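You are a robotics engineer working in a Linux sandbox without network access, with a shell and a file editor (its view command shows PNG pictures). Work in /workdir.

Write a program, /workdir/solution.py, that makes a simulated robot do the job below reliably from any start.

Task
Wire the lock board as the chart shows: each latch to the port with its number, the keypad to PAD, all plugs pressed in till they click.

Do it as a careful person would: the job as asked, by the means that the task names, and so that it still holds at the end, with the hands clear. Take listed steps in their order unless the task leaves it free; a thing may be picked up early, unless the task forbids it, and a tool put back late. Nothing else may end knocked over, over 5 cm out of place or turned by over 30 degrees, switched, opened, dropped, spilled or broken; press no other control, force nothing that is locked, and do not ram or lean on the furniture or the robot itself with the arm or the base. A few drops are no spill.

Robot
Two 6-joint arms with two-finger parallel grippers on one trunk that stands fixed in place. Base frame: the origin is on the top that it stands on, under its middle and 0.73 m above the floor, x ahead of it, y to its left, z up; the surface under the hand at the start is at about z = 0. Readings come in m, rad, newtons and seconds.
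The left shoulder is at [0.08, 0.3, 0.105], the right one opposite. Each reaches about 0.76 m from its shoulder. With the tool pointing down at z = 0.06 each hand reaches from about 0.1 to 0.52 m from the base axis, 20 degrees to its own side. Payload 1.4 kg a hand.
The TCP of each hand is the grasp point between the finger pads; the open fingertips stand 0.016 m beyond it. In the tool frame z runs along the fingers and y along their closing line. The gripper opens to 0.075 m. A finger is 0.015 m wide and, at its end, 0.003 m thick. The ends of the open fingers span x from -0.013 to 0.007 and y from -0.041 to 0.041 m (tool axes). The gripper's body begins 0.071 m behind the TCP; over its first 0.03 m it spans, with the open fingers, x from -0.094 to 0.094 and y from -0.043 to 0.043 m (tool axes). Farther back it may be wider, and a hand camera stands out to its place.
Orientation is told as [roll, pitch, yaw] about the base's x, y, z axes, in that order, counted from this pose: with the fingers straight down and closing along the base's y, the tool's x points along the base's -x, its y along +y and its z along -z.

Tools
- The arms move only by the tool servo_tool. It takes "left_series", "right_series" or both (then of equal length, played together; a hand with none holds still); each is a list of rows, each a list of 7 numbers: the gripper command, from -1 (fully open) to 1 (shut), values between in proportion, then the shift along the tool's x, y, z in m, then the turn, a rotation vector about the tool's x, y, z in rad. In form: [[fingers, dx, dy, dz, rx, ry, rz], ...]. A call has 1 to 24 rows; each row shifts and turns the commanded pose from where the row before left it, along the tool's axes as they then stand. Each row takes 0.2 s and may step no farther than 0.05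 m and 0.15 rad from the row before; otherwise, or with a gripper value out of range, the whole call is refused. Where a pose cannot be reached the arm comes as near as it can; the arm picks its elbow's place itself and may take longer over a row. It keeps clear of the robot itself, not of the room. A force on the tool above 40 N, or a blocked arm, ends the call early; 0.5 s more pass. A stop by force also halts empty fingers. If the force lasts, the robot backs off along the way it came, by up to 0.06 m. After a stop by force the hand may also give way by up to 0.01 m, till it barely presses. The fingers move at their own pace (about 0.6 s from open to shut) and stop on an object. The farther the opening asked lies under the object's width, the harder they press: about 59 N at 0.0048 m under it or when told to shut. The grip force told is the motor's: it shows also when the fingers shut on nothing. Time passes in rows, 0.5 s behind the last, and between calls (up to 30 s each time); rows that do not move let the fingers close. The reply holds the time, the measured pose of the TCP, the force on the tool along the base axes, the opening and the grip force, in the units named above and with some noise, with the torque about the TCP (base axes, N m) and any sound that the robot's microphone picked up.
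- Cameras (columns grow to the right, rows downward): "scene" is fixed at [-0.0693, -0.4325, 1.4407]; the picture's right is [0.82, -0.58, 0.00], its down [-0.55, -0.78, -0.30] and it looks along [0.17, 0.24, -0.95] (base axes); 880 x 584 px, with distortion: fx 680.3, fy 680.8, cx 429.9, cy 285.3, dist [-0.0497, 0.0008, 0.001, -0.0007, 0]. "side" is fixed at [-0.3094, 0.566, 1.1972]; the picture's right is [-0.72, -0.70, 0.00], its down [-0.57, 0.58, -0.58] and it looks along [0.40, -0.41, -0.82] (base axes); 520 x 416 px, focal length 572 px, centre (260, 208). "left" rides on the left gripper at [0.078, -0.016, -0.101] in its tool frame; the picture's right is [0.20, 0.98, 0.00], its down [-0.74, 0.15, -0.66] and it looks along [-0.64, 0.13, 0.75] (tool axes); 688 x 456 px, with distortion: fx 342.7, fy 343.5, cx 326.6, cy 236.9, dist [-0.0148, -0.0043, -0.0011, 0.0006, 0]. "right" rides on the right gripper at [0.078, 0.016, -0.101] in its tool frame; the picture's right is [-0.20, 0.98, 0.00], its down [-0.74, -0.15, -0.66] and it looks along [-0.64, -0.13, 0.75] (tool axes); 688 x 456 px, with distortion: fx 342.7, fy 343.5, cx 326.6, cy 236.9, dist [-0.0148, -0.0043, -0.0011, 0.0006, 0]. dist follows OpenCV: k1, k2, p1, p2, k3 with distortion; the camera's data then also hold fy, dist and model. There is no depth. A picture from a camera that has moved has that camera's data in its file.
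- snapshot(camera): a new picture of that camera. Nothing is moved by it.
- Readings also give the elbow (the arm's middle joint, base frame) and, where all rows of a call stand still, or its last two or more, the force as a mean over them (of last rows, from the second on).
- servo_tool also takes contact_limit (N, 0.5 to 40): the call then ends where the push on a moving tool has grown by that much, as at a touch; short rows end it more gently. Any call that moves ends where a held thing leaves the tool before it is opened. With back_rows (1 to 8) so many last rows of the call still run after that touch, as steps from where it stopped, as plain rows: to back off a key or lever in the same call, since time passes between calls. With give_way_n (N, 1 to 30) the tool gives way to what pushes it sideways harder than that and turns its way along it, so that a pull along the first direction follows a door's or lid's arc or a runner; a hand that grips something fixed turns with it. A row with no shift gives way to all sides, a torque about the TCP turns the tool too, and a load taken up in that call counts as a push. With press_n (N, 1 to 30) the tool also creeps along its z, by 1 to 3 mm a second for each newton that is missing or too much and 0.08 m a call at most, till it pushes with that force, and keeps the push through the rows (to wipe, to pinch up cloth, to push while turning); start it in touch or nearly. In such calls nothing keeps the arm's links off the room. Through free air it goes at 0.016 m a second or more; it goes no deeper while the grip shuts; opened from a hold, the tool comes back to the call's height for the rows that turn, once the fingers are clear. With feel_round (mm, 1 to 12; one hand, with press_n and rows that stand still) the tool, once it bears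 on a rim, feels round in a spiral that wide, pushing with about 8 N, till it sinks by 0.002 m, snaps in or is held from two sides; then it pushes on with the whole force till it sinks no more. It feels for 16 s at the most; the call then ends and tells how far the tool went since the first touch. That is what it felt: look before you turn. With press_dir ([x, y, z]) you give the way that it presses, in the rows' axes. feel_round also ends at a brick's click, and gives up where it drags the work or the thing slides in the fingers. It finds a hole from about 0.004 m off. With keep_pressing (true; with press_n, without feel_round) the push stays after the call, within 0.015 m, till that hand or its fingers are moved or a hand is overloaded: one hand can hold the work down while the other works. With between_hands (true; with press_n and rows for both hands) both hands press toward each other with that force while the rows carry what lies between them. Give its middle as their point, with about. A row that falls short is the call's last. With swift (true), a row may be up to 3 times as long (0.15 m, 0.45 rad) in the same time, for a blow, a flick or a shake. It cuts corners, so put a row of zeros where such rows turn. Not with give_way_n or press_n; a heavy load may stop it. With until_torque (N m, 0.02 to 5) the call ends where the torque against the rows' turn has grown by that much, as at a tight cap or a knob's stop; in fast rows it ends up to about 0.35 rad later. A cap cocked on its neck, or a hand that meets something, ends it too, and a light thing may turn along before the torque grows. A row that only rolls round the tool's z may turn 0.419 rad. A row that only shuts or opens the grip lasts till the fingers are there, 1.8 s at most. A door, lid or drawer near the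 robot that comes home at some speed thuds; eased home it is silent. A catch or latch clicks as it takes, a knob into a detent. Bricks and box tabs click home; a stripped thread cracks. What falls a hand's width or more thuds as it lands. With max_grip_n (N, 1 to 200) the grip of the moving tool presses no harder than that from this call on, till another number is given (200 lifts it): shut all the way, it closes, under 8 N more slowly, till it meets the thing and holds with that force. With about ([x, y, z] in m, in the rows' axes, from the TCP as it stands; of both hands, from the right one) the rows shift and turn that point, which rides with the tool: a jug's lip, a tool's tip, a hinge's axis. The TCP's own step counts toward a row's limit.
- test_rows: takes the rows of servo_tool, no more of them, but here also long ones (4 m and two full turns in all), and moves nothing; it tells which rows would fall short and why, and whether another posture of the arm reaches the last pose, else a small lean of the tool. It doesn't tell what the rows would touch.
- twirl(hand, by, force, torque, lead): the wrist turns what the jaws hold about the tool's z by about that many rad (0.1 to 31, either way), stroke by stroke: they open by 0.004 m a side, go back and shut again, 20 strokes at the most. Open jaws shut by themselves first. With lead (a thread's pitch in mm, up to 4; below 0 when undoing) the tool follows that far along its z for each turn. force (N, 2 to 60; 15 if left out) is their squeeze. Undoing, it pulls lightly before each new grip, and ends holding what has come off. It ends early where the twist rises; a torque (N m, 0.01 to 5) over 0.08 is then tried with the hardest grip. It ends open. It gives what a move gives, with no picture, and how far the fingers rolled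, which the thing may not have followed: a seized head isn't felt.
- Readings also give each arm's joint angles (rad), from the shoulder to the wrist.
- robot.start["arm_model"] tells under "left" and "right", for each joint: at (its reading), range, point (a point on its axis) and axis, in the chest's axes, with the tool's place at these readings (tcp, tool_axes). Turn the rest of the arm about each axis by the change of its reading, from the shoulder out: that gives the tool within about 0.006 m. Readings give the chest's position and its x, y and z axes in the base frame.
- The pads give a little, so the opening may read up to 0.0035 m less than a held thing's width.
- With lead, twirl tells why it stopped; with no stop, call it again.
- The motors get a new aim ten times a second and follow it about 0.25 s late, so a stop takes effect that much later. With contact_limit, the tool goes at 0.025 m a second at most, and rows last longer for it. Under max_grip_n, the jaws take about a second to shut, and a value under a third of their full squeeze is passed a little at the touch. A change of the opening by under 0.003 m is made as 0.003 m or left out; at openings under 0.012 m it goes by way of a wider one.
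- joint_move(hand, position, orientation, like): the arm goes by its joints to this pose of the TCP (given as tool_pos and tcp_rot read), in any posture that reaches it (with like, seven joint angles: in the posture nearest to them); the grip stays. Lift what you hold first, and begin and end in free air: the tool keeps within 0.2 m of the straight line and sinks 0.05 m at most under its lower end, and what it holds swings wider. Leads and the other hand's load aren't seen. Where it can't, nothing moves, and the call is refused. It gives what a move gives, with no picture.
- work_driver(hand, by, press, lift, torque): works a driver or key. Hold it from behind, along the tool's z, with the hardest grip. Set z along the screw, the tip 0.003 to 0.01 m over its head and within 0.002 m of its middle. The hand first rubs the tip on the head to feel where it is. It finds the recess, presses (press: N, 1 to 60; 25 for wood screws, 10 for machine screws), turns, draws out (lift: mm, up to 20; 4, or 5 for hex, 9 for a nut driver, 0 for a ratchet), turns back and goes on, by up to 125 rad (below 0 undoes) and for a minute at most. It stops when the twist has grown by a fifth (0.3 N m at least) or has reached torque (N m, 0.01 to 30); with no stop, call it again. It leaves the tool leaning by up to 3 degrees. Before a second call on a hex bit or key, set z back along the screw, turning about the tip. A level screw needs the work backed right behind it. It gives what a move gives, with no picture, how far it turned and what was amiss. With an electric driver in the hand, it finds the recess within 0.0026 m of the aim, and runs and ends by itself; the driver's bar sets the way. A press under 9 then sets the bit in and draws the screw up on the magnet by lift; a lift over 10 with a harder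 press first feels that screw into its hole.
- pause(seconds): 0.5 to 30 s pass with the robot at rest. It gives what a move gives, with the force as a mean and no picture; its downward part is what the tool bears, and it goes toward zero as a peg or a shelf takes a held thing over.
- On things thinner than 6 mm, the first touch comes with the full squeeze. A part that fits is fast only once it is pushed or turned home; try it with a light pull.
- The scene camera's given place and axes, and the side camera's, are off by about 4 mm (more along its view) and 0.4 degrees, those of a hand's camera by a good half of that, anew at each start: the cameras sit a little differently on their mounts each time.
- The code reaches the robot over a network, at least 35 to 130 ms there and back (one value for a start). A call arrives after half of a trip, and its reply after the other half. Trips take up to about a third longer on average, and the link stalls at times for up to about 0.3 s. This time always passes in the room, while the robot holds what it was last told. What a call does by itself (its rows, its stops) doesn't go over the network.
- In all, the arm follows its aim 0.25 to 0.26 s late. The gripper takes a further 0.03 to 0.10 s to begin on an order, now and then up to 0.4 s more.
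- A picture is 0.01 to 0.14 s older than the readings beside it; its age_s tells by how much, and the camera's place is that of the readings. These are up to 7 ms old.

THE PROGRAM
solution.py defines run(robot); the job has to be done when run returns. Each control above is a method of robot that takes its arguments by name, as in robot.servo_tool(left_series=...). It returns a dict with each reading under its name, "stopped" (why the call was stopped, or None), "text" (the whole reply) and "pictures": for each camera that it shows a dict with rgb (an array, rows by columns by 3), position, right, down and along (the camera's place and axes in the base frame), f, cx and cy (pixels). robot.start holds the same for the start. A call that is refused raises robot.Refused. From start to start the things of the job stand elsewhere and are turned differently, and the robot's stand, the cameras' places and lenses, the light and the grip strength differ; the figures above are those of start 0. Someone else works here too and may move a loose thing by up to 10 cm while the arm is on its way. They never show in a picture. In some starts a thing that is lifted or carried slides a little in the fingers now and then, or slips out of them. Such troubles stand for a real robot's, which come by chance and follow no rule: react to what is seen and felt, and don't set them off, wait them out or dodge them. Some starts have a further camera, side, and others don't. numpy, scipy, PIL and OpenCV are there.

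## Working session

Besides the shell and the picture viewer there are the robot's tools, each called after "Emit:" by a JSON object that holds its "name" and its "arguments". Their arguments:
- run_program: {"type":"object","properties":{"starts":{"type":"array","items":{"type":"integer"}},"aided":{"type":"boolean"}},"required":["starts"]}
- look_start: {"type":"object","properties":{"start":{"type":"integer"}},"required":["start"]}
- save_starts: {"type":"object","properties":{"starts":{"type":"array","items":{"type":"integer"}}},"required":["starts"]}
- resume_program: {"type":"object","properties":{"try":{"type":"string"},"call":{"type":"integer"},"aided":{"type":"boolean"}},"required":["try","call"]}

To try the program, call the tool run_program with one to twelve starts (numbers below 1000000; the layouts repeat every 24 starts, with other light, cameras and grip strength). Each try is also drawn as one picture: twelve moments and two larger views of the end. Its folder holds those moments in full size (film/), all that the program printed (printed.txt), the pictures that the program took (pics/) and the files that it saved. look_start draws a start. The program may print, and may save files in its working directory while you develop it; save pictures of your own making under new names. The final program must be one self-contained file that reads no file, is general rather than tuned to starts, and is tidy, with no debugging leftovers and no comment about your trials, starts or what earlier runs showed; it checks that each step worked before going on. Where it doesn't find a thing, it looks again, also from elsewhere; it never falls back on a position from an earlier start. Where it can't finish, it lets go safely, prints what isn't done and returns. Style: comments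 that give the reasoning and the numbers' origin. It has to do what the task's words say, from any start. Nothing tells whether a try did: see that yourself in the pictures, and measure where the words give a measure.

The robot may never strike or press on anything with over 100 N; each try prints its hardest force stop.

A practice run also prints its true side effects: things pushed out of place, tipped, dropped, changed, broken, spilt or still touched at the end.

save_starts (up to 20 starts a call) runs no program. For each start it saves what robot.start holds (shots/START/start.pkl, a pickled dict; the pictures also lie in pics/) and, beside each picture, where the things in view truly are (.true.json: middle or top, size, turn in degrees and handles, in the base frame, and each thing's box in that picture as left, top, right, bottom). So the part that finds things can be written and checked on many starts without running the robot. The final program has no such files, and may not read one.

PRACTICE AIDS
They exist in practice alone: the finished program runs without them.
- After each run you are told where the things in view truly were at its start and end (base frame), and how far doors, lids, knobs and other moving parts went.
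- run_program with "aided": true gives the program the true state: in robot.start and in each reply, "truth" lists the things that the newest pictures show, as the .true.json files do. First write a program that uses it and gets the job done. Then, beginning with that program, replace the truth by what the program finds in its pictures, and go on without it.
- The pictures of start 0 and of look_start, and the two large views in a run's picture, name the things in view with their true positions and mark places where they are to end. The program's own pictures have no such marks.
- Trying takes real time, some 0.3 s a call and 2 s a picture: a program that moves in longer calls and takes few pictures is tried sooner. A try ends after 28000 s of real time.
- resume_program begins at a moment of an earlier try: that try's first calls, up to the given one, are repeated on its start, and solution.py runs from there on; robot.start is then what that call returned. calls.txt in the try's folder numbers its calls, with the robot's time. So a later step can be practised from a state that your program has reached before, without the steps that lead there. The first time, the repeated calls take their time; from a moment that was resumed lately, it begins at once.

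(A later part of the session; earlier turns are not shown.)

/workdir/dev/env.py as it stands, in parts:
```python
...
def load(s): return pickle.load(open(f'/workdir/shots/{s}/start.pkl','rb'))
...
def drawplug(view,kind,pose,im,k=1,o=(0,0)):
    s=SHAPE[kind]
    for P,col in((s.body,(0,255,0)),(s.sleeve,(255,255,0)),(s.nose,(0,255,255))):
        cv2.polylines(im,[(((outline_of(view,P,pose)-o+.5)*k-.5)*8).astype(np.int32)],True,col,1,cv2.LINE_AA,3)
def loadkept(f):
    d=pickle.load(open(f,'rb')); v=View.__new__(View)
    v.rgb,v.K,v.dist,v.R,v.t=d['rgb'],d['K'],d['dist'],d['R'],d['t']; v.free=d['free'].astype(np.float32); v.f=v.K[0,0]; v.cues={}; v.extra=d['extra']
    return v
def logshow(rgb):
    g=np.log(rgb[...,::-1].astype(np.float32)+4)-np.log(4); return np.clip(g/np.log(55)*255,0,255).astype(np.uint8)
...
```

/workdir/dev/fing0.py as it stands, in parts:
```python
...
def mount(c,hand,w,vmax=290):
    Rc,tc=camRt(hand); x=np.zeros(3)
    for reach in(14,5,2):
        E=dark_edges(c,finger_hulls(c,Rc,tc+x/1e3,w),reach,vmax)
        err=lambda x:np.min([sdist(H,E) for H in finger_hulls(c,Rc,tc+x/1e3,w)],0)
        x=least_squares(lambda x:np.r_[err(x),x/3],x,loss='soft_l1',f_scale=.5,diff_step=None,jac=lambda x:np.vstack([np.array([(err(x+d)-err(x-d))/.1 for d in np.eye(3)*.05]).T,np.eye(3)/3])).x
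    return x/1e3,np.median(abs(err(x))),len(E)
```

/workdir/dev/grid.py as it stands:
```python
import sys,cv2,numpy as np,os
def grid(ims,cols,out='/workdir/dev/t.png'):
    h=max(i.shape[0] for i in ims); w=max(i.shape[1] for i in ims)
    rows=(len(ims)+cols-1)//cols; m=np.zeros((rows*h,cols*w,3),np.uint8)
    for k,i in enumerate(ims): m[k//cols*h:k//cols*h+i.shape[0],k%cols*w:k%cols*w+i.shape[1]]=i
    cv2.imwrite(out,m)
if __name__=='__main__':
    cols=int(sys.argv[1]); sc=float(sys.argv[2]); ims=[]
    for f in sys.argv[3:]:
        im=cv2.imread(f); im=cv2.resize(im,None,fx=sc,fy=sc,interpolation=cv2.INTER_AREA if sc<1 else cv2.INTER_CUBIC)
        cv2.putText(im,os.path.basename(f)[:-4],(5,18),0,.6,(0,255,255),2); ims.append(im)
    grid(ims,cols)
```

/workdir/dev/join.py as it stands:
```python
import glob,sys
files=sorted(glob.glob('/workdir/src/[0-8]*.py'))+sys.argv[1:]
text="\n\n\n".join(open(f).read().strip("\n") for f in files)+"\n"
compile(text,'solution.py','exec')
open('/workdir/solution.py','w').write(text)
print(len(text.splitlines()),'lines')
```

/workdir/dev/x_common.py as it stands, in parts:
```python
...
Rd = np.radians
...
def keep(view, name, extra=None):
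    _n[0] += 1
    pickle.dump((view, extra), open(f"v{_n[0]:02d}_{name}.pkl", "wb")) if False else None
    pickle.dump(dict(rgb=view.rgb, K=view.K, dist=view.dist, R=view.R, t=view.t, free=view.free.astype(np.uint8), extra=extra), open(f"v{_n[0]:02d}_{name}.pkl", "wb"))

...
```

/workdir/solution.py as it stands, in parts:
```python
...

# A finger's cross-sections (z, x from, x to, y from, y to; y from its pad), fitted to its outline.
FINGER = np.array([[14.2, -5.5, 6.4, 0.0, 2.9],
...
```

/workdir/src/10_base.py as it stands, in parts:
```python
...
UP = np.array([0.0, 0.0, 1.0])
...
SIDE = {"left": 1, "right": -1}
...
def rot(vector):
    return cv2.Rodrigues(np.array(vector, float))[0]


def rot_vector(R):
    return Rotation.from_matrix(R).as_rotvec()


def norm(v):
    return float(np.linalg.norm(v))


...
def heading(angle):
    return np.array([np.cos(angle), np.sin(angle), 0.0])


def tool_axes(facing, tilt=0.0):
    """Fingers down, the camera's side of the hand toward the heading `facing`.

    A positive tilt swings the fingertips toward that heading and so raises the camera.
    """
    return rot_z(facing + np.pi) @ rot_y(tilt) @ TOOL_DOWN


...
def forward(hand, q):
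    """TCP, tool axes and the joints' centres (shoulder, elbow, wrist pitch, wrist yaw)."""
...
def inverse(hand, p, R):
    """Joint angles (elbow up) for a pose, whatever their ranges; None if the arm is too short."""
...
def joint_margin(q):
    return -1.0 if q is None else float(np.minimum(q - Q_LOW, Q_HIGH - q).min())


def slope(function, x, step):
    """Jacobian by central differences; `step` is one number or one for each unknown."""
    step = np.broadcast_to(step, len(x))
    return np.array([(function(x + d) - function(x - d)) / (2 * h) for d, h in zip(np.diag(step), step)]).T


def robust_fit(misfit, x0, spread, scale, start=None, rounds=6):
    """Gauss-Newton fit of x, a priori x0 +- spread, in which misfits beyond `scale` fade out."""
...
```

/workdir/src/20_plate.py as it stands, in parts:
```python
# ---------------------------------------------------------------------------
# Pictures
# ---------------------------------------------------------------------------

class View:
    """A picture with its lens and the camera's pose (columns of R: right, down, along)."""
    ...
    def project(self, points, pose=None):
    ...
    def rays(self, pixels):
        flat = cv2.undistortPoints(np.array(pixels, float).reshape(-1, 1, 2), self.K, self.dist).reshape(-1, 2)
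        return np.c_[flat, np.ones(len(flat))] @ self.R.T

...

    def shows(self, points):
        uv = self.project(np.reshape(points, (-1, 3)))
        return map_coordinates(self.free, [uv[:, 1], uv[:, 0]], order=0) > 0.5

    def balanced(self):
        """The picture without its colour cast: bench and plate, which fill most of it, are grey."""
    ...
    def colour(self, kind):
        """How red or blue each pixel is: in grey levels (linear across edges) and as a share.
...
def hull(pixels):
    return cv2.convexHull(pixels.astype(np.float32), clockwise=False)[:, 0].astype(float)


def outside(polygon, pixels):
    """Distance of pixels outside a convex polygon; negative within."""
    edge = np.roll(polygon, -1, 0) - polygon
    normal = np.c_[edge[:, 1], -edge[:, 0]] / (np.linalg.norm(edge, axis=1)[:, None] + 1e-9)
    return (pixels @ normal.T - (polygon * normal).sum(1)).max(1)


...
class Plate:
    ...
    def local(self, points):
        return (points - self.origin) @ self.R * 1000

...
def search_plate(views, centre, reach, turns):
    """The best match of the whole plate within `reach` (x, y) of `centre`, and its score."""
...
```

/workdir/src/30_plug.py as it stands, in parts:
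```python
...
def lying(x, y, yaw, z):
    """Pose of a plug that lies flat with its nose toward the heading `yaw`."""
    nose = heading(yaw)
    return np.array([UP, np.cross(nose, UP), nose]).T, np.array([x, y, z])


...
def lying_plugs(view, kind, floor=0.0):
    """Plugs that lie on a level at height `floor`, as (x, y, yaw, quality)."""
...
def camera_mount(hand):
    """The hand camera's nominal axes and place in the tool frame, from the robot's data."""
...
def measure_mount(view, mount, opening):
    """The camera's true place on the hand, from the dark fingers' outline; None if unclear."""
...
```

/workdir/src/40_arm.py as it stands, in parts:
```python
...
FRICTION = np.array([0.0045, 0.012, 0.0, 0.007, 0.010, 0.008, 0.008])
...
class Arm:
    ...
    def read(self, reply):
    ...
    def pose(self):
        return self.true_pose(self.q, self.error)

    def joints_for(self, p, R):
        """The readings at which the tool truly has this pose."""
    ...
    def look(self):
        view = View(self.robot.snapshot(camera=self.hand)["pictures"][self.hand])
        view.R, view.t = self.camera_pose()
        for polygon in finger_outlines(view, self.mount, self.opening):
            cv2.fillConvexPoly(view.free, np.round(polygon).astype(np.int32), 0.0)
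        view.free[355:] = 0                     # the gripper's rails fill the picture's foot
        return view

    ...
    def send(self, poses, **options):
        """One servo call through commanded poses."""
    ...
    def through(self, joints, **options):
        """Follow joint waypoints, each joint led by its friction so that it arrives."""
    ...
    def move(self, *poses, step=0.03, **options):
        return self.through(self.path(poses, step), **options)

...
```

```bash
cd /workdir; cat > dev/x9.py <<'E'
def run(robot):
    t00 = time.time()
    plate, sc = search_plate([View(robot.start["pictures"]["scene"])], (0.4, 0.1), (0.1, 0.25), Rd([-2, 0, 2]))
    print(plate.origin, plate.yaw, sc)
    arms = {h: Arm(robot, h) for h in SIDE}
    log = []
    rng = np.random.default_rng(1)
    for h, arm in arms.items():
        s = SIDE[h]
        v = View(robot.start["pictures"][h])
        m = measure_mount(v, camera_mount(h), arm.opening)
        if m is not None: arm.mount = arm.mount[0], m
        def go(qs):
            q0 = arm.q.copy()
            r = arm.send([forward(h, q)[:2] for q in qs])
            log.append((h, q0, inverse(h, *arm.command), arm.q.copy(), arm.force.copy(), np.array(r[h + "_wrist_torque"]), r["time_s"]))
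        for k in range(5):
            while True:
                p = np.array([rng.uniform(0.25, 0.44), s * rng.uniform(0.1, 0.35), 0.1])
                R = tool_axes(Rd(180 + rng.uniform(-90, 90)), Rd(rng.uniform(-25, 5)))
                if joint_margin(inverse(h, p, R)) > 0.1: break
            arm.move((p, R))
            lead = arm.lead.copy()
            for dz in (0.012, 0.024, 0.036, 0.040, 0.044):
                q = inverse(h, p - [0, 0, dz], R)
                lead = np.where(np.abs(q - arm.q) > 0.003, np.sign(q - arm.q) * FRICTION, lead)
                go([(q + arm.q) / 2 + lead, q + lead] if dz < 0.038 else [q + lead])
            for dz in (0.030, 0.016):
                q = inverse(h, p - [0, 0, dz], R)
                lead = np.where(np.abs(q - arm.q) > 0.003, np.sign(q - arm.q) * FRICTION, lead)
                go([q + lead])
            arm.lead = lead
        arm.move((np.array([0.25, 0.33 * s, 0.14]), tool_axes(np.pi, 0)))
    pickle.dump(log, open("log.pkl", "wb"))
    v = View(robot.snapshot(camera="scene")["pictures"]["scene"]); keep(v, "scene")
    found = lying_plugs(v, "blue")
    m = v.colour("blue")[1] > 0.35
    rr, cc = np.nonzero(m); rays = v.rays(np.c_[cc, rr]); P = v.t + rays * ((0.004 - v.t[2]) / rays[:, 2:])
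    L = plate.local(P); P = P[(L[:, 1] < -300) & (L[:, 1] > -650) & (abs(L[:, 0]) < 400)]
    c = np.median(P, 0) - [0.05, 0, 0]; print("blue", c, found)
    arm = arms["right"]
    f0 = np.arctan2(-0.3 - c[1], 0.06 - c[0])
    arm.move((c + [0, 0, 0.09], tool_axes(f0, 0.3)))
    v = arm.look(); keep(v, "blue"); found = lying_plugs(v, "blue"); print(found)
    if found:
        x, y, yaw, _ = max(found, key=lambda f: f[3])
        for df, t, z in ((0, 25, .03), (0, 25, 0.008), (50, 0, 0.02), (-50, 0, 0.02), (90, -15, .02), (-90, -15, 0.02), (130, -15, .02), (-130, -15, .02)):
            R = tool_axes(yaw + Rd(df), Rd(t)); p = np.array([x, y, 0.015 + z + (0.015 if df else 0)]) + (0.015 * heading(yaw + Rd(df)) if df else 0)
            q = arm.joints_for(p, R)
            if joint_margin(q) < 0.05: continue
            if joint_margin(arm.joints_for(p + [0, 0, 0.03], R)) < 0.02: continue
            arm.through([arm.joints_for(arm.pose[0] + [0, 0, 0.03], arm.pose[1])])
            arm.through([arm.q + (arm.joints_for(p + [0, 0, 0.03], R) - arm.q) * k / 8 for k in range(1, 9)] + [q])
            keep(arm.look(), "blue")
    print("wall", time.time() - t00, arm.reply["time_s"])
E
python3 dev/join.py dev/x_common.py dev/x9.py
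```

```text
903 lines
```

Emit:
{"name": "run_program", "arguments": {"starts": [3,18,13,9]}}

```text
start 3: the program ran to its end; ended at 106 s after 103 calls; force stops 0; side effects: none; picture: runs/019_start3/film.png
truly, at the start (base frame, m): red lead middle [0.133, 0.545, 0.003]; red plug middle [0.128, 0.448, 0.007], turned 11.0 degrees; red plug middle [0.175, 0.457, 0.007], turned 11.0 degrees; red lead middle [0.142, -0.084, 0.003]; red plug middle [0.17, 0.009, 0.007], turned 177.0 degrees; red plug middle [0.122, 0.011, 0.007], turned 177.0 degrees; red lead middle [0.26, 0.66, 0.003]; red plug middle [0.284, 0.566, 0.007], turned 28.0 degrees; red plug middle [0.326, 0.589, 0.007], turned 28.0 degrees; red lead middle [0.284, -0.144, 0.004]; red plug middle [0.348, -0.071, 0.007], turned 153.0 degrees; red plug middle [0.305, -0.049, 0.007], turned 153.0 degrees; red lead middle [0.488, 0.667, 0.003]; red plug middle [0.439, 0.584, 0.007], turned -16.0 degrees; red plug middle [0.485, 0.57, 0.007], turned -16.0 degrees; red lead middle [0.444, -0.126, 0.003]
truly, at the end (base frame, m): red lead middle [0.133, 0.545, 0.003]; red plug middle [0.128, 0.448, 0.007], turned 11.0 degrees; red plug middle [0.175, 0.457, 0.007], turned 11.0 degrees; red lead middle [0.142, -0.084, 0.003]; red plug middle [0.17, 0.009, 0.007], turned 177.0 degrees; red plug middle [0.122, 0.011, 0.007], turned 177.0 degrees; red lead middle [0.26, 0.66, 0.003]; red plug middle [0.284, 0.566, 0.007], turned 28.0 degrees; red plug middle [0.326, 0.589, 0.007], turned 28.0 degrees; red lead middle [0.284, -0.144, 0.004]; red plug middle [0.348, -0.071, 0.007], turned 153.0 degrees; red plug middle [0.305, -0.049, 0.007], turned 153.0 degrees; red lead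 middle [0.488, 0.667, 0.003]; red plug middle [0.439, 0.584, 0.007], turned -16.0 degrees; red plug middle [0.485, 0.57, 0.007], turned -16.0 degrees; red lead middle [0.444, -0.126, 0.003]
[0.4023 0.2631 0.018 ] 0.0 0.42767859
blue [ 0.1133 -0.161   0.004 ] []
[array([ 0.1319, -0.1998,  2.8666,  1.    ]), array([ 0.1452, -0.152 ,  2.8565,  1.    ])]
wall 82.9751124382019 106.0

start 18: the program ran to its end; ended at 106 s after 100 calls; force stops 0; side effects: none; picture: runs/019_start18/film.png
truly, at the start (base frame, m): red lead middle [0.189, 0.42, 0.003]; red plug middle [0.157, 0.328, 0.007], turned -5.0 degrees; red plug middle [0.205, 0.324, 0.007], turned -5.0 degrees; red lead middle [0.241, -0.344, 0.004]; red plug middle [0.238, -0.247, 0.007], turned -165.0 degrees; red plug middle [0.192, -0.26, 0.007], turned -164.0 degrees; red lead middle [0.337, 0.422, 0.003]; red plug middle [0.302, 0.332, 0.007], turned -7.0 degrees; red plug middle [0.35, 0.326, 0.007], turned -7.0 degrees; red lead middle [0.33, -0.321, 0.003]; red plug middle [0.354, -0.228, 0.007], turned 180.0 degrees; red plug middle [0.306, -0.228, 0.007], turned 180.0 degrees; red lead middle [0.409, 0.471, 0.003]; red plug middle [0.412, 0.375, 0.007], turned 16.0 degrees; red plug middle [0.458, 0.388, 0.007], turned 16.0 degrees; red lead middle [0.398, -0.351, 0.003]
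truly, at the end (base frame, m): red lead middle [0.189, 0.42, 0.003]; red plug middle [0.157, 0.328, 0.007], turned -5.0 degrees; red plug middle [0.205, 0.324, 0.007], turned -5.0 degrees; red lead middle [0.241, -0.344, 0.004]; red plug middle [0.238, -0.247, 0.007], turned -165.0 degrees; red plug middle [0.192, -0.26, 0.007], turned -164.0 degrees; red lead middle [0.337, 0.422, 0.003]; red plug middle [0.302, 0.332, 0.007], turned -7.0 degrees; red plug middle [0.35, 0.326, 0.007], turned -7.0 degrees; red lead middle [0.33, -0.321, 0.003]; red plug middle [0.354, -0.228, 0.007], turned 180.0 degrees; red plug middle [0.306, -0.228, 0.007], turned 180.0 degrees; red lead middle [0.409, 0.471, 0.003]; red plug middle [0.412, 0.375, 0.007], turned 16.0 degrees; red plug middle [0.458, 0.388, 0.007], turned 16.0 degrees; red lead middle [0.398, -0.351, 0.003]
[0.416  0.0537 0.018 ] 0.0 0.36405632
blue [ 0.0946 -0.4382  0.004 ] [array([ 0.1241, -0.4167, -2.9962,  1.    ]), array([ 0.1312, -0.4643, -3.0249,  1.    ]), array([0.346 , 0.7847, 3.    , 0.    ]), array([0.377 , 0.7901, 3.0254, 0.    ]), array([0.2848, 0.791 , 2.9295, 0.125 ]), array([0.4012, 0.7895, 0.    , 0.    ]), array([ 0.4136,  0.7888, -0.1334,  0.75  ]), array([0.3159, 0.7905, 0.0277, 0.    ])]
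[array([ 0.11  , -0.4749, -3.0125,  1.    ]), array([ 0.1024, -0.4265, -3.0304,  0.9412])]
wall 83.5751211643219 106.0

start 13: the program ran to its end; ended at 111 s after 104 calls; force stops 0; side effects: none; picture: runs/019_start13/film.png
truly, at the start (base frame, m): red lead middle [0.168, 0.522, 0.003]; red plug middle [0.102, 0.452, 0.007], turned -29.0 degrees; red plug middle [0.144, 0.428, 0.007], turned -29.0 degrees; red lead middle [0.203, -0.119, 0.004]; red plug middle [0.216, -0.022, 0.007], turned -175.0 degrees; red plug middle [0.168, -0.028, 0.007], turned -175.0 degrees; red lead middle [0.344, 0.681, 0.003]; red plug middle [0.307, 0.592, 0.007], turned -8.0 degrees; red plug middle [0.355, 0.585, 0.007], turned -8.0 degrees; red lead middle [0.375, -0.15, 0.003]; red plug middle [0.357, -0.055, 0.007], turned -155.0 degrees; red plug middle [0.313, -0.075, 0.007], turned -155.0 degrees; red lead middle [0.592, 0.601, 0.003]; red plug middle [0.522, 0.534, 0.007], turned -32.0 degrees; red plug middle [0.563, 0.509, 0.007], turned -32.0 degrees; red lead middle [0.501, -0.15, 0.003]
truly, at the end (base frame, m): red lead middle [0.168, 0.522, 0.003]; red plug middle [0.102, 0.452, 0.007], turned -29.0 degrees; red plug middle [0.144, 0.428, 0.007], turned -29.0 degrees; red lead middle [0.203, -0.119, 0.004]; red plug middle [0.216, -0.022, 0.007], turned -175.0 degrees; red plug middle [0.168, -0.028, 0.007], turned -175.0 degrees; red lead middle [0.344, 0.681, 0.003]; red plug middle [0.307, 0.592, 0.007], turned -8.0 degrees; red plug middle [0.355, 0.585, 0.007], turned -8.0 degrees; red lead middle [0.375, -0.15, 0.003]; red plug middle [0.357, -0.055, 0.007], turned -155.0 degrees; red plug middle [0.313, -0.075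, 0.007], turned -155.0 degrees; red lead middle [0.592, 0.601, 0.003]; red plug middle [0.522, 0.534, 0.007], turned -32.0 degrees; red plug middle [0.563, 0.509, 0.007], turned -32.0 degrees; red lead middle [0.501, -0.15, 0.003]
[0.4039 0.2553 0.018 ] 0.0 0.4550057
blue [ 0.1522 -0.117   0.004 ] [array([0.2627, 1.0347, 1.2   , 0.    ]), array([0.2598, 1.0133, 1.8   , 0.    ]), array([0.3363, 0.9936, 3.    , 0.    ]), array([ 0.3158,  1.1932, -0.0832,  0.    ]), array([ 0.3213,  0.9952, -3.0832,  0.    ]), array([0.3598, 0.9963, 3.    , 0.    ]), array([0.3244, 1.3736, 0.    , 0.    ]), array([0.372, 0.996, 0.   , 0.   ]), array([ 0.3083,  0.9944, -3.0832,  0.    ]), array([0.3819, 1.1947, 3.    , 0.    ]), array([ 0.31  ,  1.3721, -0.2832,  0.    ]), array([0.2877, 1.3699, 0.4   , 0.    ]), array([0.3858, 1.3723, 2.8   , 0.    ]), array([0.3454, 1.3714, 0.    , 0.    ]), array([ 0.3322,  1.1924, -0.0832,  0.    ]), array([ 0.3027,  1.1928, -0.0832,  0.    ]), array([ 0.3534,  1.1921, -0.0832,  0.    ]), array([0.3651, 1.3744, 0.    , 0.    ]), array([0.3676, 1.1934, 3.    , 0.    ]), array([ 0.2894,  0.9959, -3.0832,  0.    ])]
[array([ 0.1225, -0.1923, -2.6957,  0.8769]), array([ 0.1004, -0.1478, -2.6652,  0.9672])]
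wall 92.01898241043091 111.4

start 9: the program ran to its end; ended at 112 s after 104 calls; force stops 0; side effects: none; picture: runs/019_start9/film.png
truly, at the start (base frame, m): red lead middle [0.132, 0.527, 0.003]; red plug middle [0.094, 0.438, 0.007], turned -9.0 degrees; red plug middle [0.142, 0.43, 0.007], turned -9.0 degrees; red lead middle [0.142, -0.039, 0.003]; red plug middle [0.174, 0.052, 0.007], turned 175.0 degrees; red plug middle [0.126, 0.056, 0.007], turned 175.0 degrees; red lead middle [0.317, 0.68, 0.003]; red plug middle [0.295, 0.585, 0.007], turned 1.0 degrees; red plug middle [0.343, 0.586, 0.007], turned 1.0 degrees; red lead middle [0.35, -0.159, 0.003]; red plug middle [0.363, -0.063, 0.007], turned -173.0 degrees; red plug middle [0.315, -0.069, 0.007], turned -173.0 degrees; red lead middle [0.514, 0.647, 0.003]; red plug middle [0.473, 0.56, 0.007], turned -11.0 degrees; red plug middle [0.52, 0.551, 0.007], turned -11.0 degrees; red lead middle [0.433, -0.115, 0.003]
truly, at the end (base frame, m): red lead middle [0.132, 0.527, 0.003]; red plug middle [0.094, 0.438, 0.007], turned -9.0 degrees; red plug middle [0.142, 0.43, 0.007], turned -9.0 degrees; red lead middle [0.142, -0.039, 0.003]; red plug middle [0.174, 0.052, 0.007], turned 175.0 degrees; red plug middle [0.126, 0.056, 0.007], turned 175.0 degrees; red lead middle [0.317, 0.68, 0.003]; red plug middle [0.295, 0.585, 0.007], turned 1.0 degrees; red plug middle [0.343, 0.586, 0.007], turned 1.0 degrees; red lead middle [0.35, -0.159, 0.003]; red plug middle [0.363, -0.063, 0.007], turned -173.0 degrees; red plug middle [0.315, -0.069, 0.007], turned -173.0 degrees; red lead middle [0.514, 0.647, 0.003]; red plug middle [0.473, 0.56, 0.007], turned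 -11.0 degrees; red plug middle [0.52, 0.551, 0.007], turned -11.0 degrees; red lead middle [0.433, -0.115, 0.003]
[0.4139 0.2637 0.018 ] 0.0 0.43828064
blue [ 0.2399 -0.2555  0.004 ] [array([ 0.2802, -0.2727,  2.8668,  1.    ]), array([ 0.2864, -0.2253,  2.8167,  1.    ])]
[array([ 0.2772, -0.2217,  2.9635,  1.    ]), array([ 0.2667, -0.2691,  2.9552,  1.    ])]
wall 89.75142049789429 112.0
```

```bash
cd /workdir/dev; cat > j1.py <<'E'
from env import *
J6=[0,1,3,4,5,6]
def jac(h,q):
    p,R,_=forward(h,q)
    def f(x):
        p1,R1,_=forward(h,x); return np.r_[p1,rot_vector(R1@R.T)]
    return slope(f,q,1e-5)[:,J6]
for s in (3,18,13,9):
    log=pickle.load(open(f'/workdir/runs/019_start{s}/log.pkl','rb'))
    for h in SIDE:
        L=[l for l in log if l[0]==h]
        lead=np.array([(l[2]-l[3])[J6] for l in L]); dq=np.array([(l[3]-l[1])[J6] for l in L])
        tau=np.array([jac(h,l[3]).T@np.r_[l[4],l[5]] for l in L])
        K=[np.polyfit(lead[:,j],-tau[:,j],1) for j in range(6)]
        print(s,h,'K',np.round([k[0] for k in K],1),'off',np.round([k[1] for k in K],2),'res',np.round([np.std(np.polyval(K[j],lead[:,j])+tau[:,j]) for j in range(6)],2))
        if s in(3,18) and h=='left':
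            for a,b in zip(dq[:21],lead): print('   dq',np.round(a*1000).astype(int),'lead',np.round(b*1000,1))
E
python3 j1.py
```

```text
3 left K [ 8.2 33.5 52.2 -7.5  0.9  5. ] off [-0.05 -0.02 -0.01 -0.03  0.05  0.02] res [0.17 0.26 0.51 0.31 0.11 0.06]
   dq [ -5   5  45 -50   0  -5] lead [-3.  11.5  6.3 -6.1  8.2 -3.2]
   dq [  1  10  43 -52   2   7] lead [-3.8  9.5  1.7 -0.9  6.6  5.9]
   dq [ -1  13  31 -42  -1   1] lead [-2.4  7.2  7.3 -5.9  7.5  5.1]
   dq [  0   2  13 -16   1   0] lead [-2.6  9.5  6.2 -5.4  6.6  5. ]
   dq [  0   2  10 -12   0   0] lead [-2.7 11.6  7.7 -9.1  6.6  5. ]
   dq [  2  -2 -47  66  -1   3] lead [ -4.7 -23.4  -0.1   0.    7.1   2. ]
   dq [  3 -21 -35  44   4  -1] lead [ -8.1 -13.3  -9.6  10.9   3.2 -12.7]
   dq [  2   9  39 -47  -2   7] lead [  2.8   7.2  10.8 -10.    9.9   5.6]
   dq [  0   6  41 -48   0   0] lead [  2.4   8.3  10.2 -10.5   9.9   5.2]
   dq [ -1  11  39 -49   0  -1] lead [ 3.8  7.6 10.5 -9.8 10.   6.7]
   dq [  2   6  14 -17   1   3] lead [ 1.3  5.8  9.5 -9.6  9.5  3.7]
   dq [ -5  -2  19 -21   1  -4] lead [-2.9 11.5  2.5 -5.   8.1 -7.8]
   dq [  3 -11 -49  68   3  -1] lead [ -5.4 -15.   -6.4   4.1   5.3  -7.3]
   dq [ -3 -10 -48  53   0  -1] lead [ -2.  -15.2  -5.    8.    5.4  -6.7]
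   dq [ -4   1  47 -51   1  -5] lead [-3.5 11.7 -0.5 -1.7 -9.3 -6.5]
   dq [  2   2  36 -42   0   2] lead [-5.8 15.5  4.1 -6.2 -9.4 -8.2]
   dq [ -1   8  40 -46  -1   0] lead [-5.2 14.7  2.7 -6.1 -8.9 -8. ]
   dq [  0   4   7 -13   0   0] lead [-5.3 13.3  7.8 -7.8 -8.4 -7.8]
   dq [  0   0  19 -17   1   1] lead [-5.7 16.5  0.6 -5.9 -8.9 -8.4]
   dq [  0  -2 -39  55  -3  -2] lead [ -5.2 -15.4 -17.9  12.   -6.4  -6.1]
   dq [ -1 -10 -53  56   0   0] lead [ -4.  -12.7 -11.    9.6  -6.6  -5.9]
3 right K [19.2 21.5 46.5 -0.   4.8  3.8] off [ 0.03  0.14 -0.08  0.1   0.    0.02] res [0.2  0.35 0.66 0.47 0.14 0.06]
18 left K [20.4 34.7 39.2 -0.1  3.4  3.6] off [-0.03  0.04  0.16  0.05  0.05 -0.01] res [0.15 0.29 0.61 0.36 0.14 0.07]
   dq [  1   6  46 -49   1  -2] lead [ -5.1  10.1   7.4 -11.7   6.7 -11.6]
   dq [ -2   6  41 -49   1  -2] lead [-2.7 12.2  5.  -9.5  5.7 -9.2]
   dq [  0  13  32 -45   0  -2] lead [ -3.1   9.5   9.8 -11.5   5.7  -7.6]
   dq [  2   2  18 -17   1   2] lead [-4.6 11.6  3.2 -9.7  4.9 -9.3]
   dq [  2   9   5 -14  -5   0] lead [ -6.2   6.3   9.6 -11.6  -6.2  -8.9]
   dq [ -3 -13 -32  49  -2  -1] lead [ -3.4 -18.4 -13.5  13.7  -3.9  -8.2]
   dq [  0 -14 -47  56   7   0] lead [ -3.3 -15.4 -10.   12.5   4.8  -7.9]
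   dq [ -1   7  42 -48   0   0] lead [ 2.6 14.3  3.5 -4.5  6.9  8.5]
   dq [  3   8  40 -40   1   7] lead [ -0.6  13.7   4.2 -12.9   6.2   1.7]
   dq [ -3  17  33 -49   1  -2] lead [ -6.6   6.4   9.9 -12.7   4.9 -12.7]
   dq [ -2   9   7 -12  -5  -7] lead [ -4.5   1.6  15.  -17.5  -5.9  -5.7]
   dq [  2  -7  20 -24   0   0] lead [ -6.3 -11.5   7.2  -9.8  -5.7  -6.2]
   dq [ -1 -15 -38  56   1  -1] lead [ -5.   -9.6 -13.1  11.9  -6.3  -5.5]
   dq [ -3 -10 -46  52  -1  -2] lead [ -2.1  -9.3 -13.7  16.5  -5.4  -3.6]
   dq [  2   6  38 -36   0   2] lead [  1.4  13.2   0.9  -9.8 -11.7 -11.4]
   dq [ -5   6  43 -49   0  -4] lead [ -2.9  12.5  -1.1  -6.6 -11.5  -7.6]
   dq [  0   7  33 -40   0   2] lead [ -2.8  13.    4.3 -12.7 -11.6  -9.5]
   dq [  0   5  11 -15   0   0] lead [ -3.   10.8   5.2 -13.3 -12.1  -9. ]
   dq [  0   3  11 -14   0   1] lead [ -2.8  11.1   6.3 -13.9 -11.9  -9.7]
   dq [  0 -11 -32  43  -2  -5] lead [ -3.2 -11.9 -19.2  15.8 -10.   -5.2]
   dq [ -1  -6 -53  55   1   0] lead [ -2.4 -13.2 -12.4  14.8 -11.   -4.8]
18 right K [ 24.4  23.8  55.7 -15.4  -0.9   3.8] off [-0.02  0.16  0.02  0.02  0.   -0.  ] res [0.16 0.47 0.67 0.48 0.12 0.05]
13 left K [21.2 25.6 38.1  1.8  0.7  2. ] off [ 0.03  0.04  0.01  0.06 -0.02  0.01] res [0.17 0.36 0.57 0.38 0.13 0.06]
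13 right K [28.1 23.6 46.  -2.4 -6.9  6.6] off [ 0.04  0.06  0.17  0.12 -0.05  0.02] res [0.17 0.38 0.5  0.4  0.12 0.06]
9 left K [ 9.9 32.8 41.5 -2.   0.7  3.3] off [-0.01 -0.08  0.02 -0.05  0.01  0.01] res [0.19 0.36 0.66 0.43 0.11 0.08]
9 right K [ 11.7  34.1  56.  -14.6   0.9   4.6] off [ 0.01  0.22  0.13  0.09 -0.03  0.01] res [0.22 0.33 0.48 0.31 0.15 0.06]
```

```bash
cd /workdir/dev; cat > o5.py <<'E'
from env import *
ims=[]
for s in (3,18,13,9):
  for f in sorted(glob.glob(f'/workdir/runs/019_start{s}/v*blue.pkl'))[1:]:
    v=loadkept(f); F=lying_plugs(v,'blue')
    if not F: continue
    F=min(F,key=lambda x:norm(np.r_[x[:2],0]-v.t)); pose=lying(*F[:3],0.0055)
    c=v.project(pose[1]).round().astype(int); o=c-55
    pad=cv2.copyMakeBorder(v.rgb,60,60,60,60,0)
    im=cv2.resize(logshow(pad[o[1]+60:o[1]+170,o[0]+60:o[0]+170]),None,fx=2.7,fy=2.7,interpolation=cv2.INTER_CUBIC)
    cv2.putText(im,f'{s} {F[3]:.2f}',(3,15),0,.5,(0,255,255)); ims.append(im)
print(len(ims)); grid(ims[:20],5)
E
python3 o5.py
```

```text
23
```

View /workdir/dev/t.png

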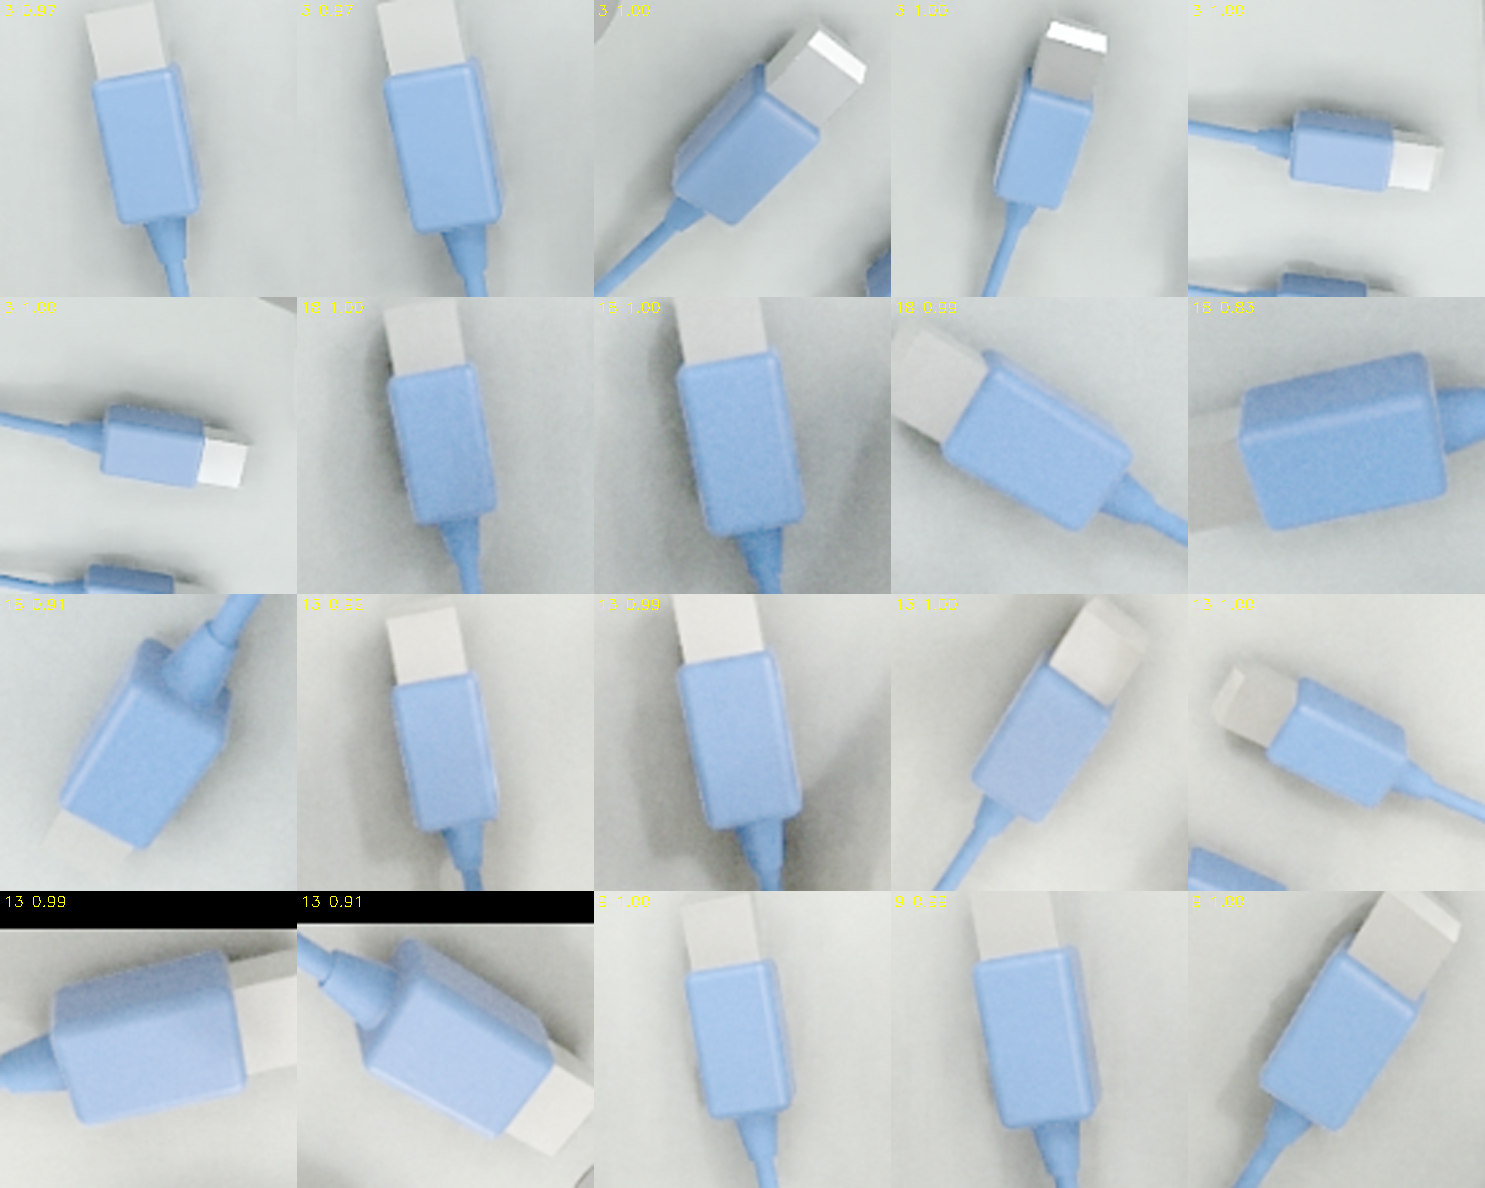

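```bash
cd /workdir; cp src/30_plug.py dev/old_30_plug.py; python3 - <<'E'
t=open('src/30_plug.py').read()
i=t.index("# A finger's cross-sections")
open('src/35_fingers.py','w').write("# ---------------------------------------------------------------------------\n# The fingers in the hand's own picture\n# ---------------------------------------------------------------------------\n\n"+t[i:])
E
cat > src/30_plug.py <<'E'
# ---------------------------------------------------------------------------
# Plugs in pictures
# ---------------------------------------------------------------------------
# A pose is a pair (axes, place). A plug's own axes: z toward its nose, y across its wider side,
# origin in the middle of its body.

CORNERS = np.array([[a, b, c] for a in (-1, 1) for b in (-1, 1) for c in (-1, 1)], float)


def ring(radius, z):
    a = np.arange(12) * np.pi / 6
    return np.c_[radius * np.cos(a), radius * np.sin(a), np.full(12, z)]


class PlugShape:
    """Body, strain relief, the cord's first bit and the nose as convex parts; sizes in mm."""

    def __init__(self, half, rounding, sleeve, nose):
        self.half, rounding, sleeve, nose = (np.array(v) / 1000 for v in (half, rounding, sleeve, nose))
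        end = self.half[2]
        self.tip = end + nose[2]
        bulges = [b / norm(b) for b in (CORNERS[1:] + 1)]
        self.body = np.vstack([CORNERS * (self.half - rounding * (1 - b)) for b in bulges])
        self.sleeve = np.vstack([ring(sleeve[0], -end), ring(sleeve[1], -end - sleeve[3])])
        self.cord = np.vstack([ring(sleeve[2], -end - sleeve[3]), ring(sleeve[2], -end - sleeve[3] - 0.005)])
        self.nose = CORNERS * [nose[0], nose[1], nose[2] / 2] + [0, 0, end + nose[2] / 2]


SHAPE = {"red": PlugShape((7, 7.5, 12), 1.5, (3.8, 2.3, 1.6, 12), (2.4, 2.4, 9)),
         "blue": PlugShape((7, 7.5, 12), 1.5, (3.8, 2.3, 1.6, 12), (4, 6, 12))}


def lying(x, y, yaw, z):
    """Pose of a plug that lies flat with its nose toward the heading `yaw`."""
    nose = heading(yaw)
    return np.array([UP, np.cross(nose, UP), nose]).T, np.array([x, y, z])


def placed(points, pose):
    return points @ pose[0].T + pose[1]


def outline_of(view, points, pose):
    return hull(view.project(placed(points, pose)))


def outline_points(view, shape, pose):
    """The plug's own points that draw its coloured outline, one a pixel, and their normals."""
    parts = shape.body, shape.sleeve, shape.cord
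    pixels = [view.project(placed(part, pose)) for part in parts]
    order = [cv2.convexHull(p.astype(np.float32), returnPoints=False)[:, 0] for p in pixels]
    nose = outline_of(view, shape.nose, pose)
    points, normals = [], []
    for k, part in enumerate(parts):
        corners = pixels[k][order[k]]
        edge = np.roll(corners, -1, 0) - corners
        length = np.linalg.norm(edge, axis=1) + 1e-9
        s = np.arange(0, min(length.sum(), 400))
        i = np.searchsorted(np.cumsum(length), s)
        share = ((s - np.cumsum(length)[i]) / length[i] + 1)[:, None]
        at, normal = corners[i] + share * edge[i], np.c_[edge[i, 1], -edge[i, 0]] / length[i, None]
        keep = np.min([outside(pixels[j][order[j]], at + 1.5 * normal) for j in range(3) if j != k], 0) > 0.4
        keep &= np.min([outside(pixels[j][order[j]], at) for j in range(3) if j != k], 0) > 0.4
        # Near the nose its face may or may not show, and the cord goes on beyond its first bit.
        point = part[order[k]][i] * (1 - share) + part[np.roll(order[k], -1)][i] * share
        keep &= point[:, 2] > shape.cord[:, 2].min() + 1e-4
        if pose[0][:, 2] @ (view.t - pose[1]) > shape.half[2]:
            keep &= outside(nose, at) > 1.5
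        points.append(point[keep])
        normals.append(normal[keep])
    return np.vstack(points), np.vstack(normals)


def colour_share(rgb, kind):
    """As View.colour, but for single colours, and keener in the dark between the fingers."""
    r, g, b = np.moveaxis(rgb, -1, 0)
    if kind == "red":
        return (r - g - np.maximum(g - b - 4, 0)) / (r + 6)
    return 1.6 * (b - g - 0.5 * np.maximum(2 * g - r - b, 0)) / (b + 6)


def colour_edges(view, kind, pixels, normals, reach):
    """How far along the normals the colour ends, within `reach`, and where it clearly does."""
    steps = np.arange(-reach - 2.5, reach + 2.6, 0.5)
    at = (pixels[:, None] + normals[:, None] * steps[:, None]).astype(np.float32)
    rgb = cv2.remap(view.balanced(), at, None, cv2.INTER_LINEAR, borderMode=cv2.BORDER_REPLICATE)
    smooth = (rgb[:, :-2] + rgb[:, 1:-1] + rgb[:, 2:]) / 3
    inner, outer = smooth[:, :-8], smooth[:, 8:]
    share = colour_share(inner, kind)
    ends = (colour_share(outer, kind) < 0.2) & ((share > 0.3) | (share > 0.08) & (outer.sum(2) > 2 * inner.sum(2)))
    level = np.log(rgb + 8)
    steep = np.linalg.norm(level[:, 3:-7] - level[:, 7:-3], axis=2) * ends
    n, i = np.arange(len(pixels)), steep.argmax(1)
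    contrast = inner[n, i] - outer[n, i]
    # The area under the blurred step tells where a sharp one would stand.
    across = rgb[n[:, None], i[:, None] + np.arange(1, 10)] - outer[n, i][:, None]
    area = np.clip((across * contrast[:, None]).sum(2) / ((contrast ** 2).sum(1)[:, None] + 1e-6), -0.2, 1.2).sum(1)
    offset = steps[i + 1] - 0.25 + 0.5 * area
    return offset, (steep[n, i] > 0.12) & (np.linalg.norm(contrast, axis=1) > 10) & (np.abs(offset) < reach + 0.5)


def plug_edges(view, kind, pose, reach):
    """Outline points, the pixels where they are seen and their normals; and how many were sought."""
    points, normals = outline_points(view, SHAPE[kind], pose)
    pixels = view.project(placed(points, pose))
    free = view.free_at(pixels) & view.free_at(pixels - 2 * normals)
    if not free.any():
        return points[:0], pixels[:0], normals[:0], 0
    points, pixels, normals = points[free], pixels[free], normals[free]
    offset, found = colour_edges(view, kind, pixels, normals, reach)
    return points[found], (pixels + normals * offset[:, None])[found], normals[found], len(points)


def fit_plug(views, kind, pose_of, x0, spread, reaches, start=None, also=lambda pose: []):
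    """Fit pose_of(x) to the plug's outline in the views; `also` adds misfits in units of their noise.

    Also gives the share of the outline that agrees.
    """
    x = np.array(x0 if start is None else start, float)
    for reach in reaches:
        seen = [plug_edges(view, kind, pose_of(x), reach) for view in views]
        if sum(len(s[0]) for s in seen) < 12:
            return x, 0.0

        def off_edges(x):
            pose = pose_of(x)
            return np.concatenate([((view.project(placed(points, pose)) - pixels) * normals).sum(1)
                                   for view, (points, pixels, normals, _) in zip(views, seen)])

        # Neighbouring points err alike, so each counts as a third of a measurement in noise.
        scale = 0.3 * reach
        x = robust_fit(lambda x: np.r_[off_edges(x), np.multiply(also(pose_of(x)), 3 * scale)],
                       x0, np.divide(spread, 3), scale, x, 3)
    return x, (np.abs(off_edges(x)) < 0.8).sum() / sum(s[3] for s in seen)
E
python3 - <<'E'
t=open('/workdir/src/20_plate.py').read()
t=t.replace('''    def shows(self, points):
        uv = self.project(np.reshape(points, (-1, 3)))
        return map_coordinates(self.free, [uv[:, 1], uv[:, 0]], order=0) > 0.5
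''','''    def free_at(self, pixels):
        return map_coordinates(self.free, [pixels[:, 1], pixels[:, 0]], order=0) > 0.5

    def shows(self, points):
        return self.free_at(self.project(np.reshape(points, (-1, 3))))
''')
open('/workdir/src/20_plate.py','w').write(t)
E
cd dev; cat > h3.py <<'E'
from env import *
import copy
old={}; exec(open('/workdir/src/10_base.py').read()+open('/workdir/src/20_plate.py').read()+open('old_30_plug.py').read(),old)
kind=sys.argv[1]; items=[]
for f in sys.argv[2:]:
    v=loadkept(f)
    for x,y,yaw,q in old['lying_plugs'](v,kind,0.0):
        pose=lying(x,y,yaw,0.007); d=norm(pose[1]-v.t)
        if q>0.55 and d<0.22 and v.shows(placed(SHAPE[kind].body,pose)).all() and v.shows(placed(SHAPE[kind].cord,pose)).all(): items.append([v,pose,f,d])
print(len(items))
s=np.array([7,12,1.5,3.8,2.3,1.6,12.]); nose=(2.4,2.4,9) if kind=='red' else (4,6,12)
mk=lambda s:PlugShape((s[0],7.5,s[1]),s[2],s[3:7],nose)
def mover(pose): return lambda x:(rot(x[3:])@pose[0],pose[1]+x[:3])
spread=np.array([.005,.005,.01,.03,.03,.3]); X=[np.zeros(6) for _ in items]
def res(it,x,sh,E):
    pose=mover(it[1])(x); v=it[0]
    return np.min([outside(outline_of(v,p,pose),E) for p in (sh.body,sh.sleeve,sh.cord)],0)
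for reach in (4,3,2,2,2,2):
    SHAPE[kind]=mk(s); H=np.eye(7)/9; g=np.zeros(7); allr=[]
    for k,it in enumerate(items):
        X[k],q=fit_plug([it[0]],kind,mover(it[1]),np.zeros(6),spread*3,(reach,reach),X[k])
        E=plug_edges(it[0],kind,mover(it[1])(X[k]),reach)[1]
        e=res(it,X[k],mk(s),E); Js=slope(lambda t:res(it,X[k],mk(t),E),s,0.05); Jx=slope(lambda x:res(it,x,mk(s),E),X[k],spread*.01)*spread
        w=1/(0.3**2+e**2)/9; A=Jx.T@(Jx*w[:,None])+np.eye(6); B=Js.T@(Jx*w[:,None]); gx=Jx.T@(w*e)+X[k]/spread
        H+=Js.T@(Js*w[:,None])-B@np.linalg.solve(A,B.T); g+=Js.T@(w*e)-B@np.linalg.solve(A,gx); allr+=list(e)
    s=s-np.linalg.solve(H,g); print(s,np.median(np.abs(allr)),np.sqrt(np.diag(np.linalg.inv(H))))
ims=[]
for it,x in zip(items,X):
    v=it[0]; pose=mover(it[1])(x); c=v.project(pose[1]-0.005*pose[0][:,2]).round().astype(int); o=c-55
    pad=cv2.copyMakeBorder(v.rgb,60,60,60,60,0)
    k=3; im=cv2.resize(logshow(pad[o[1]+60:o[1]+170,o[0]+60:o[0]+170]),None,fx=k,fy=k,interpolation=cv2.INTER_CUBIC)
    drawplug(v,kind,pose,im,k,o); ims.append((it[3],im))
grid([i for _,i in sorted(ims,key=lambda t:t[0])[:20:2]],5)
E
python3 h3.py blue ../runs/019*/v*blue.pkl
```

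```text
37
[ 7.0495 12.5764  1.7567  4.2207  2.0971  1.6975 11.8411] 0.28797288927985676 [0.0788 0.0582 0.0968 0.0666 0.0523 0.0257 0.1442]
[ 7.0806 12.8962  1.8293  4.3573  2.0175  1.7351 11.6421] 0.1989610363873453 [0.0676 0.0455 0.079  0.0438 0.0531 0.0219 0.1888]
[ 7.1003 13.0274  1.8254  4.4278  1.9852  1.7547 11.4971] 0.16548450571360718 [0.0609 0.0409 0.0734 0.0419 0.0606 0.0214 0.2276]
[ 7.1166 13.0849  1.8193  4.4674  1.97    1.7668 11.3896] 0.15975577254829432 [0.0601 0.041  0.0737 0.0417 0.0697 0.0212 0.2726]
[ 7.12   13.1092  1.8174  4.4822  1.9746  1.772  11.2784] 0.15979077014270615 [0.0604 0.0414 0.0746 0.042  0.0672 0.021  0.2574]
[ 7.1157 13.1163  1.818   4.4896  1.9874  1.7721 11.1623] 0.1597924784583995 [0.0604 0.0416 0.0751 0.0421 0.0733 0.0209 0.286 ]
```

View /workdir/dev/t.png

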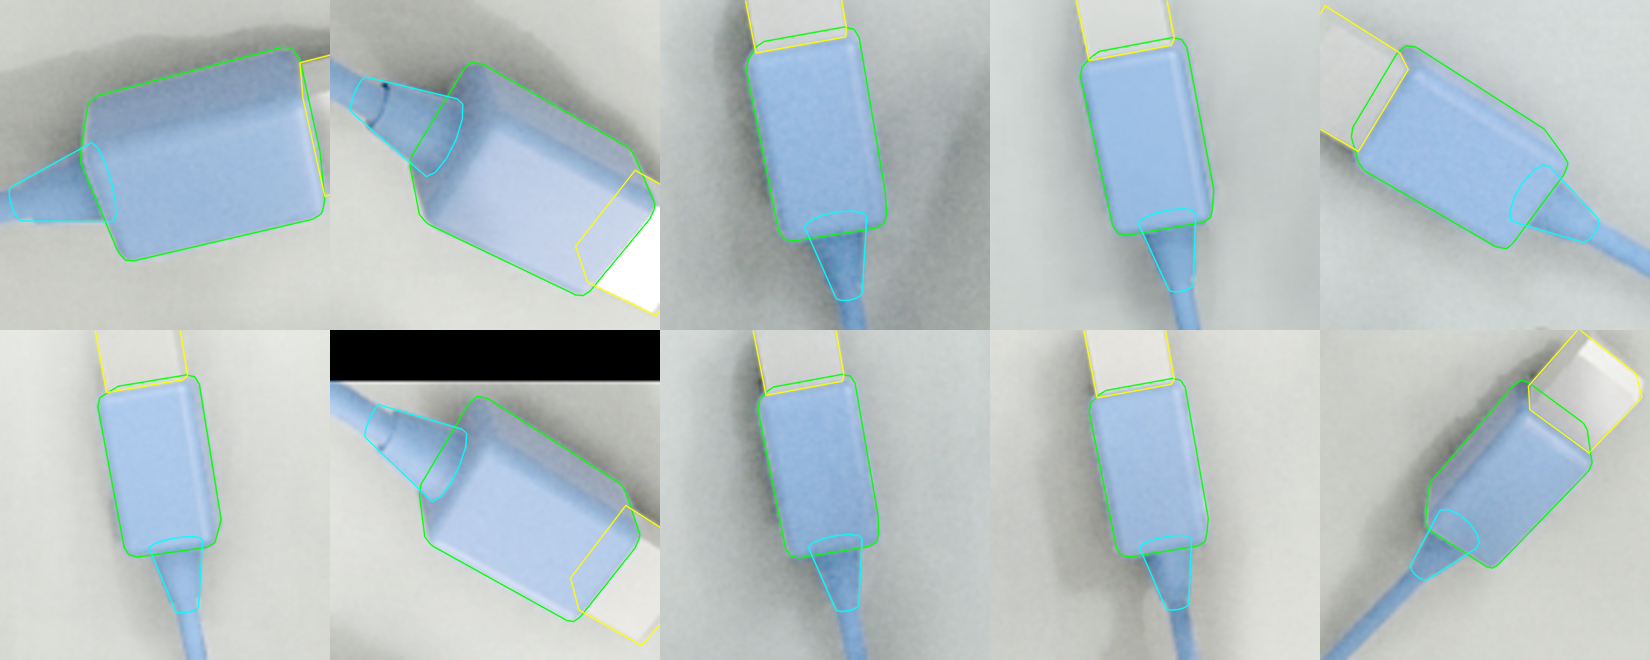

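```bash
cd /workdir/dev; sed -i 's/s=np.array(\[7,12,1.5,3.8,2.3,1.6,12.\])/s=np.array([7,13,1.8,4.3,2.5,1.75,9.5])/' h3.py; python3 h3.py blue ../runs/019*/v*blue.pkl | tail -2; cp t.png t1.png;  python3 h3.py red ../runs/008*/v*plug.pkl ../runs/009*/v0[12]*.pkl ../runs/015*/v*.pkl ../runs/019*/v*blue.pkl | tail -2
```

```text
[ 7.0994 13.1185  1.8045  4.3456  2.5216  1.7969  9.4262] 0.14720936835507814 [0.0599 0.0415 0.0753 0.044  0.038  0.0213 0.1076]
[ 7.1056 13.1229  1.8147  4.3491  2.5237  1.7971  9.4045] 0.1479494445576819 [0.06   0.0416 0.0755 0.0439 0.0378 0.0214 0.1063]
[ 7.1175 13.0945  1.7729  4.2852  2.5451  1.8123  9.2895] 0.1323115480839192 [0.1526 0.1036 0.1578 0.1061 0.0968 0.0594 0.257 ]
[ 7.11   13.0916  1.7605  4.2825  2.549   1.8134  9.287 ] 0.13204272504518144 [0.1518 0.1029 0.1567 0.1057 0.0967 0.0591 0.2509]
```

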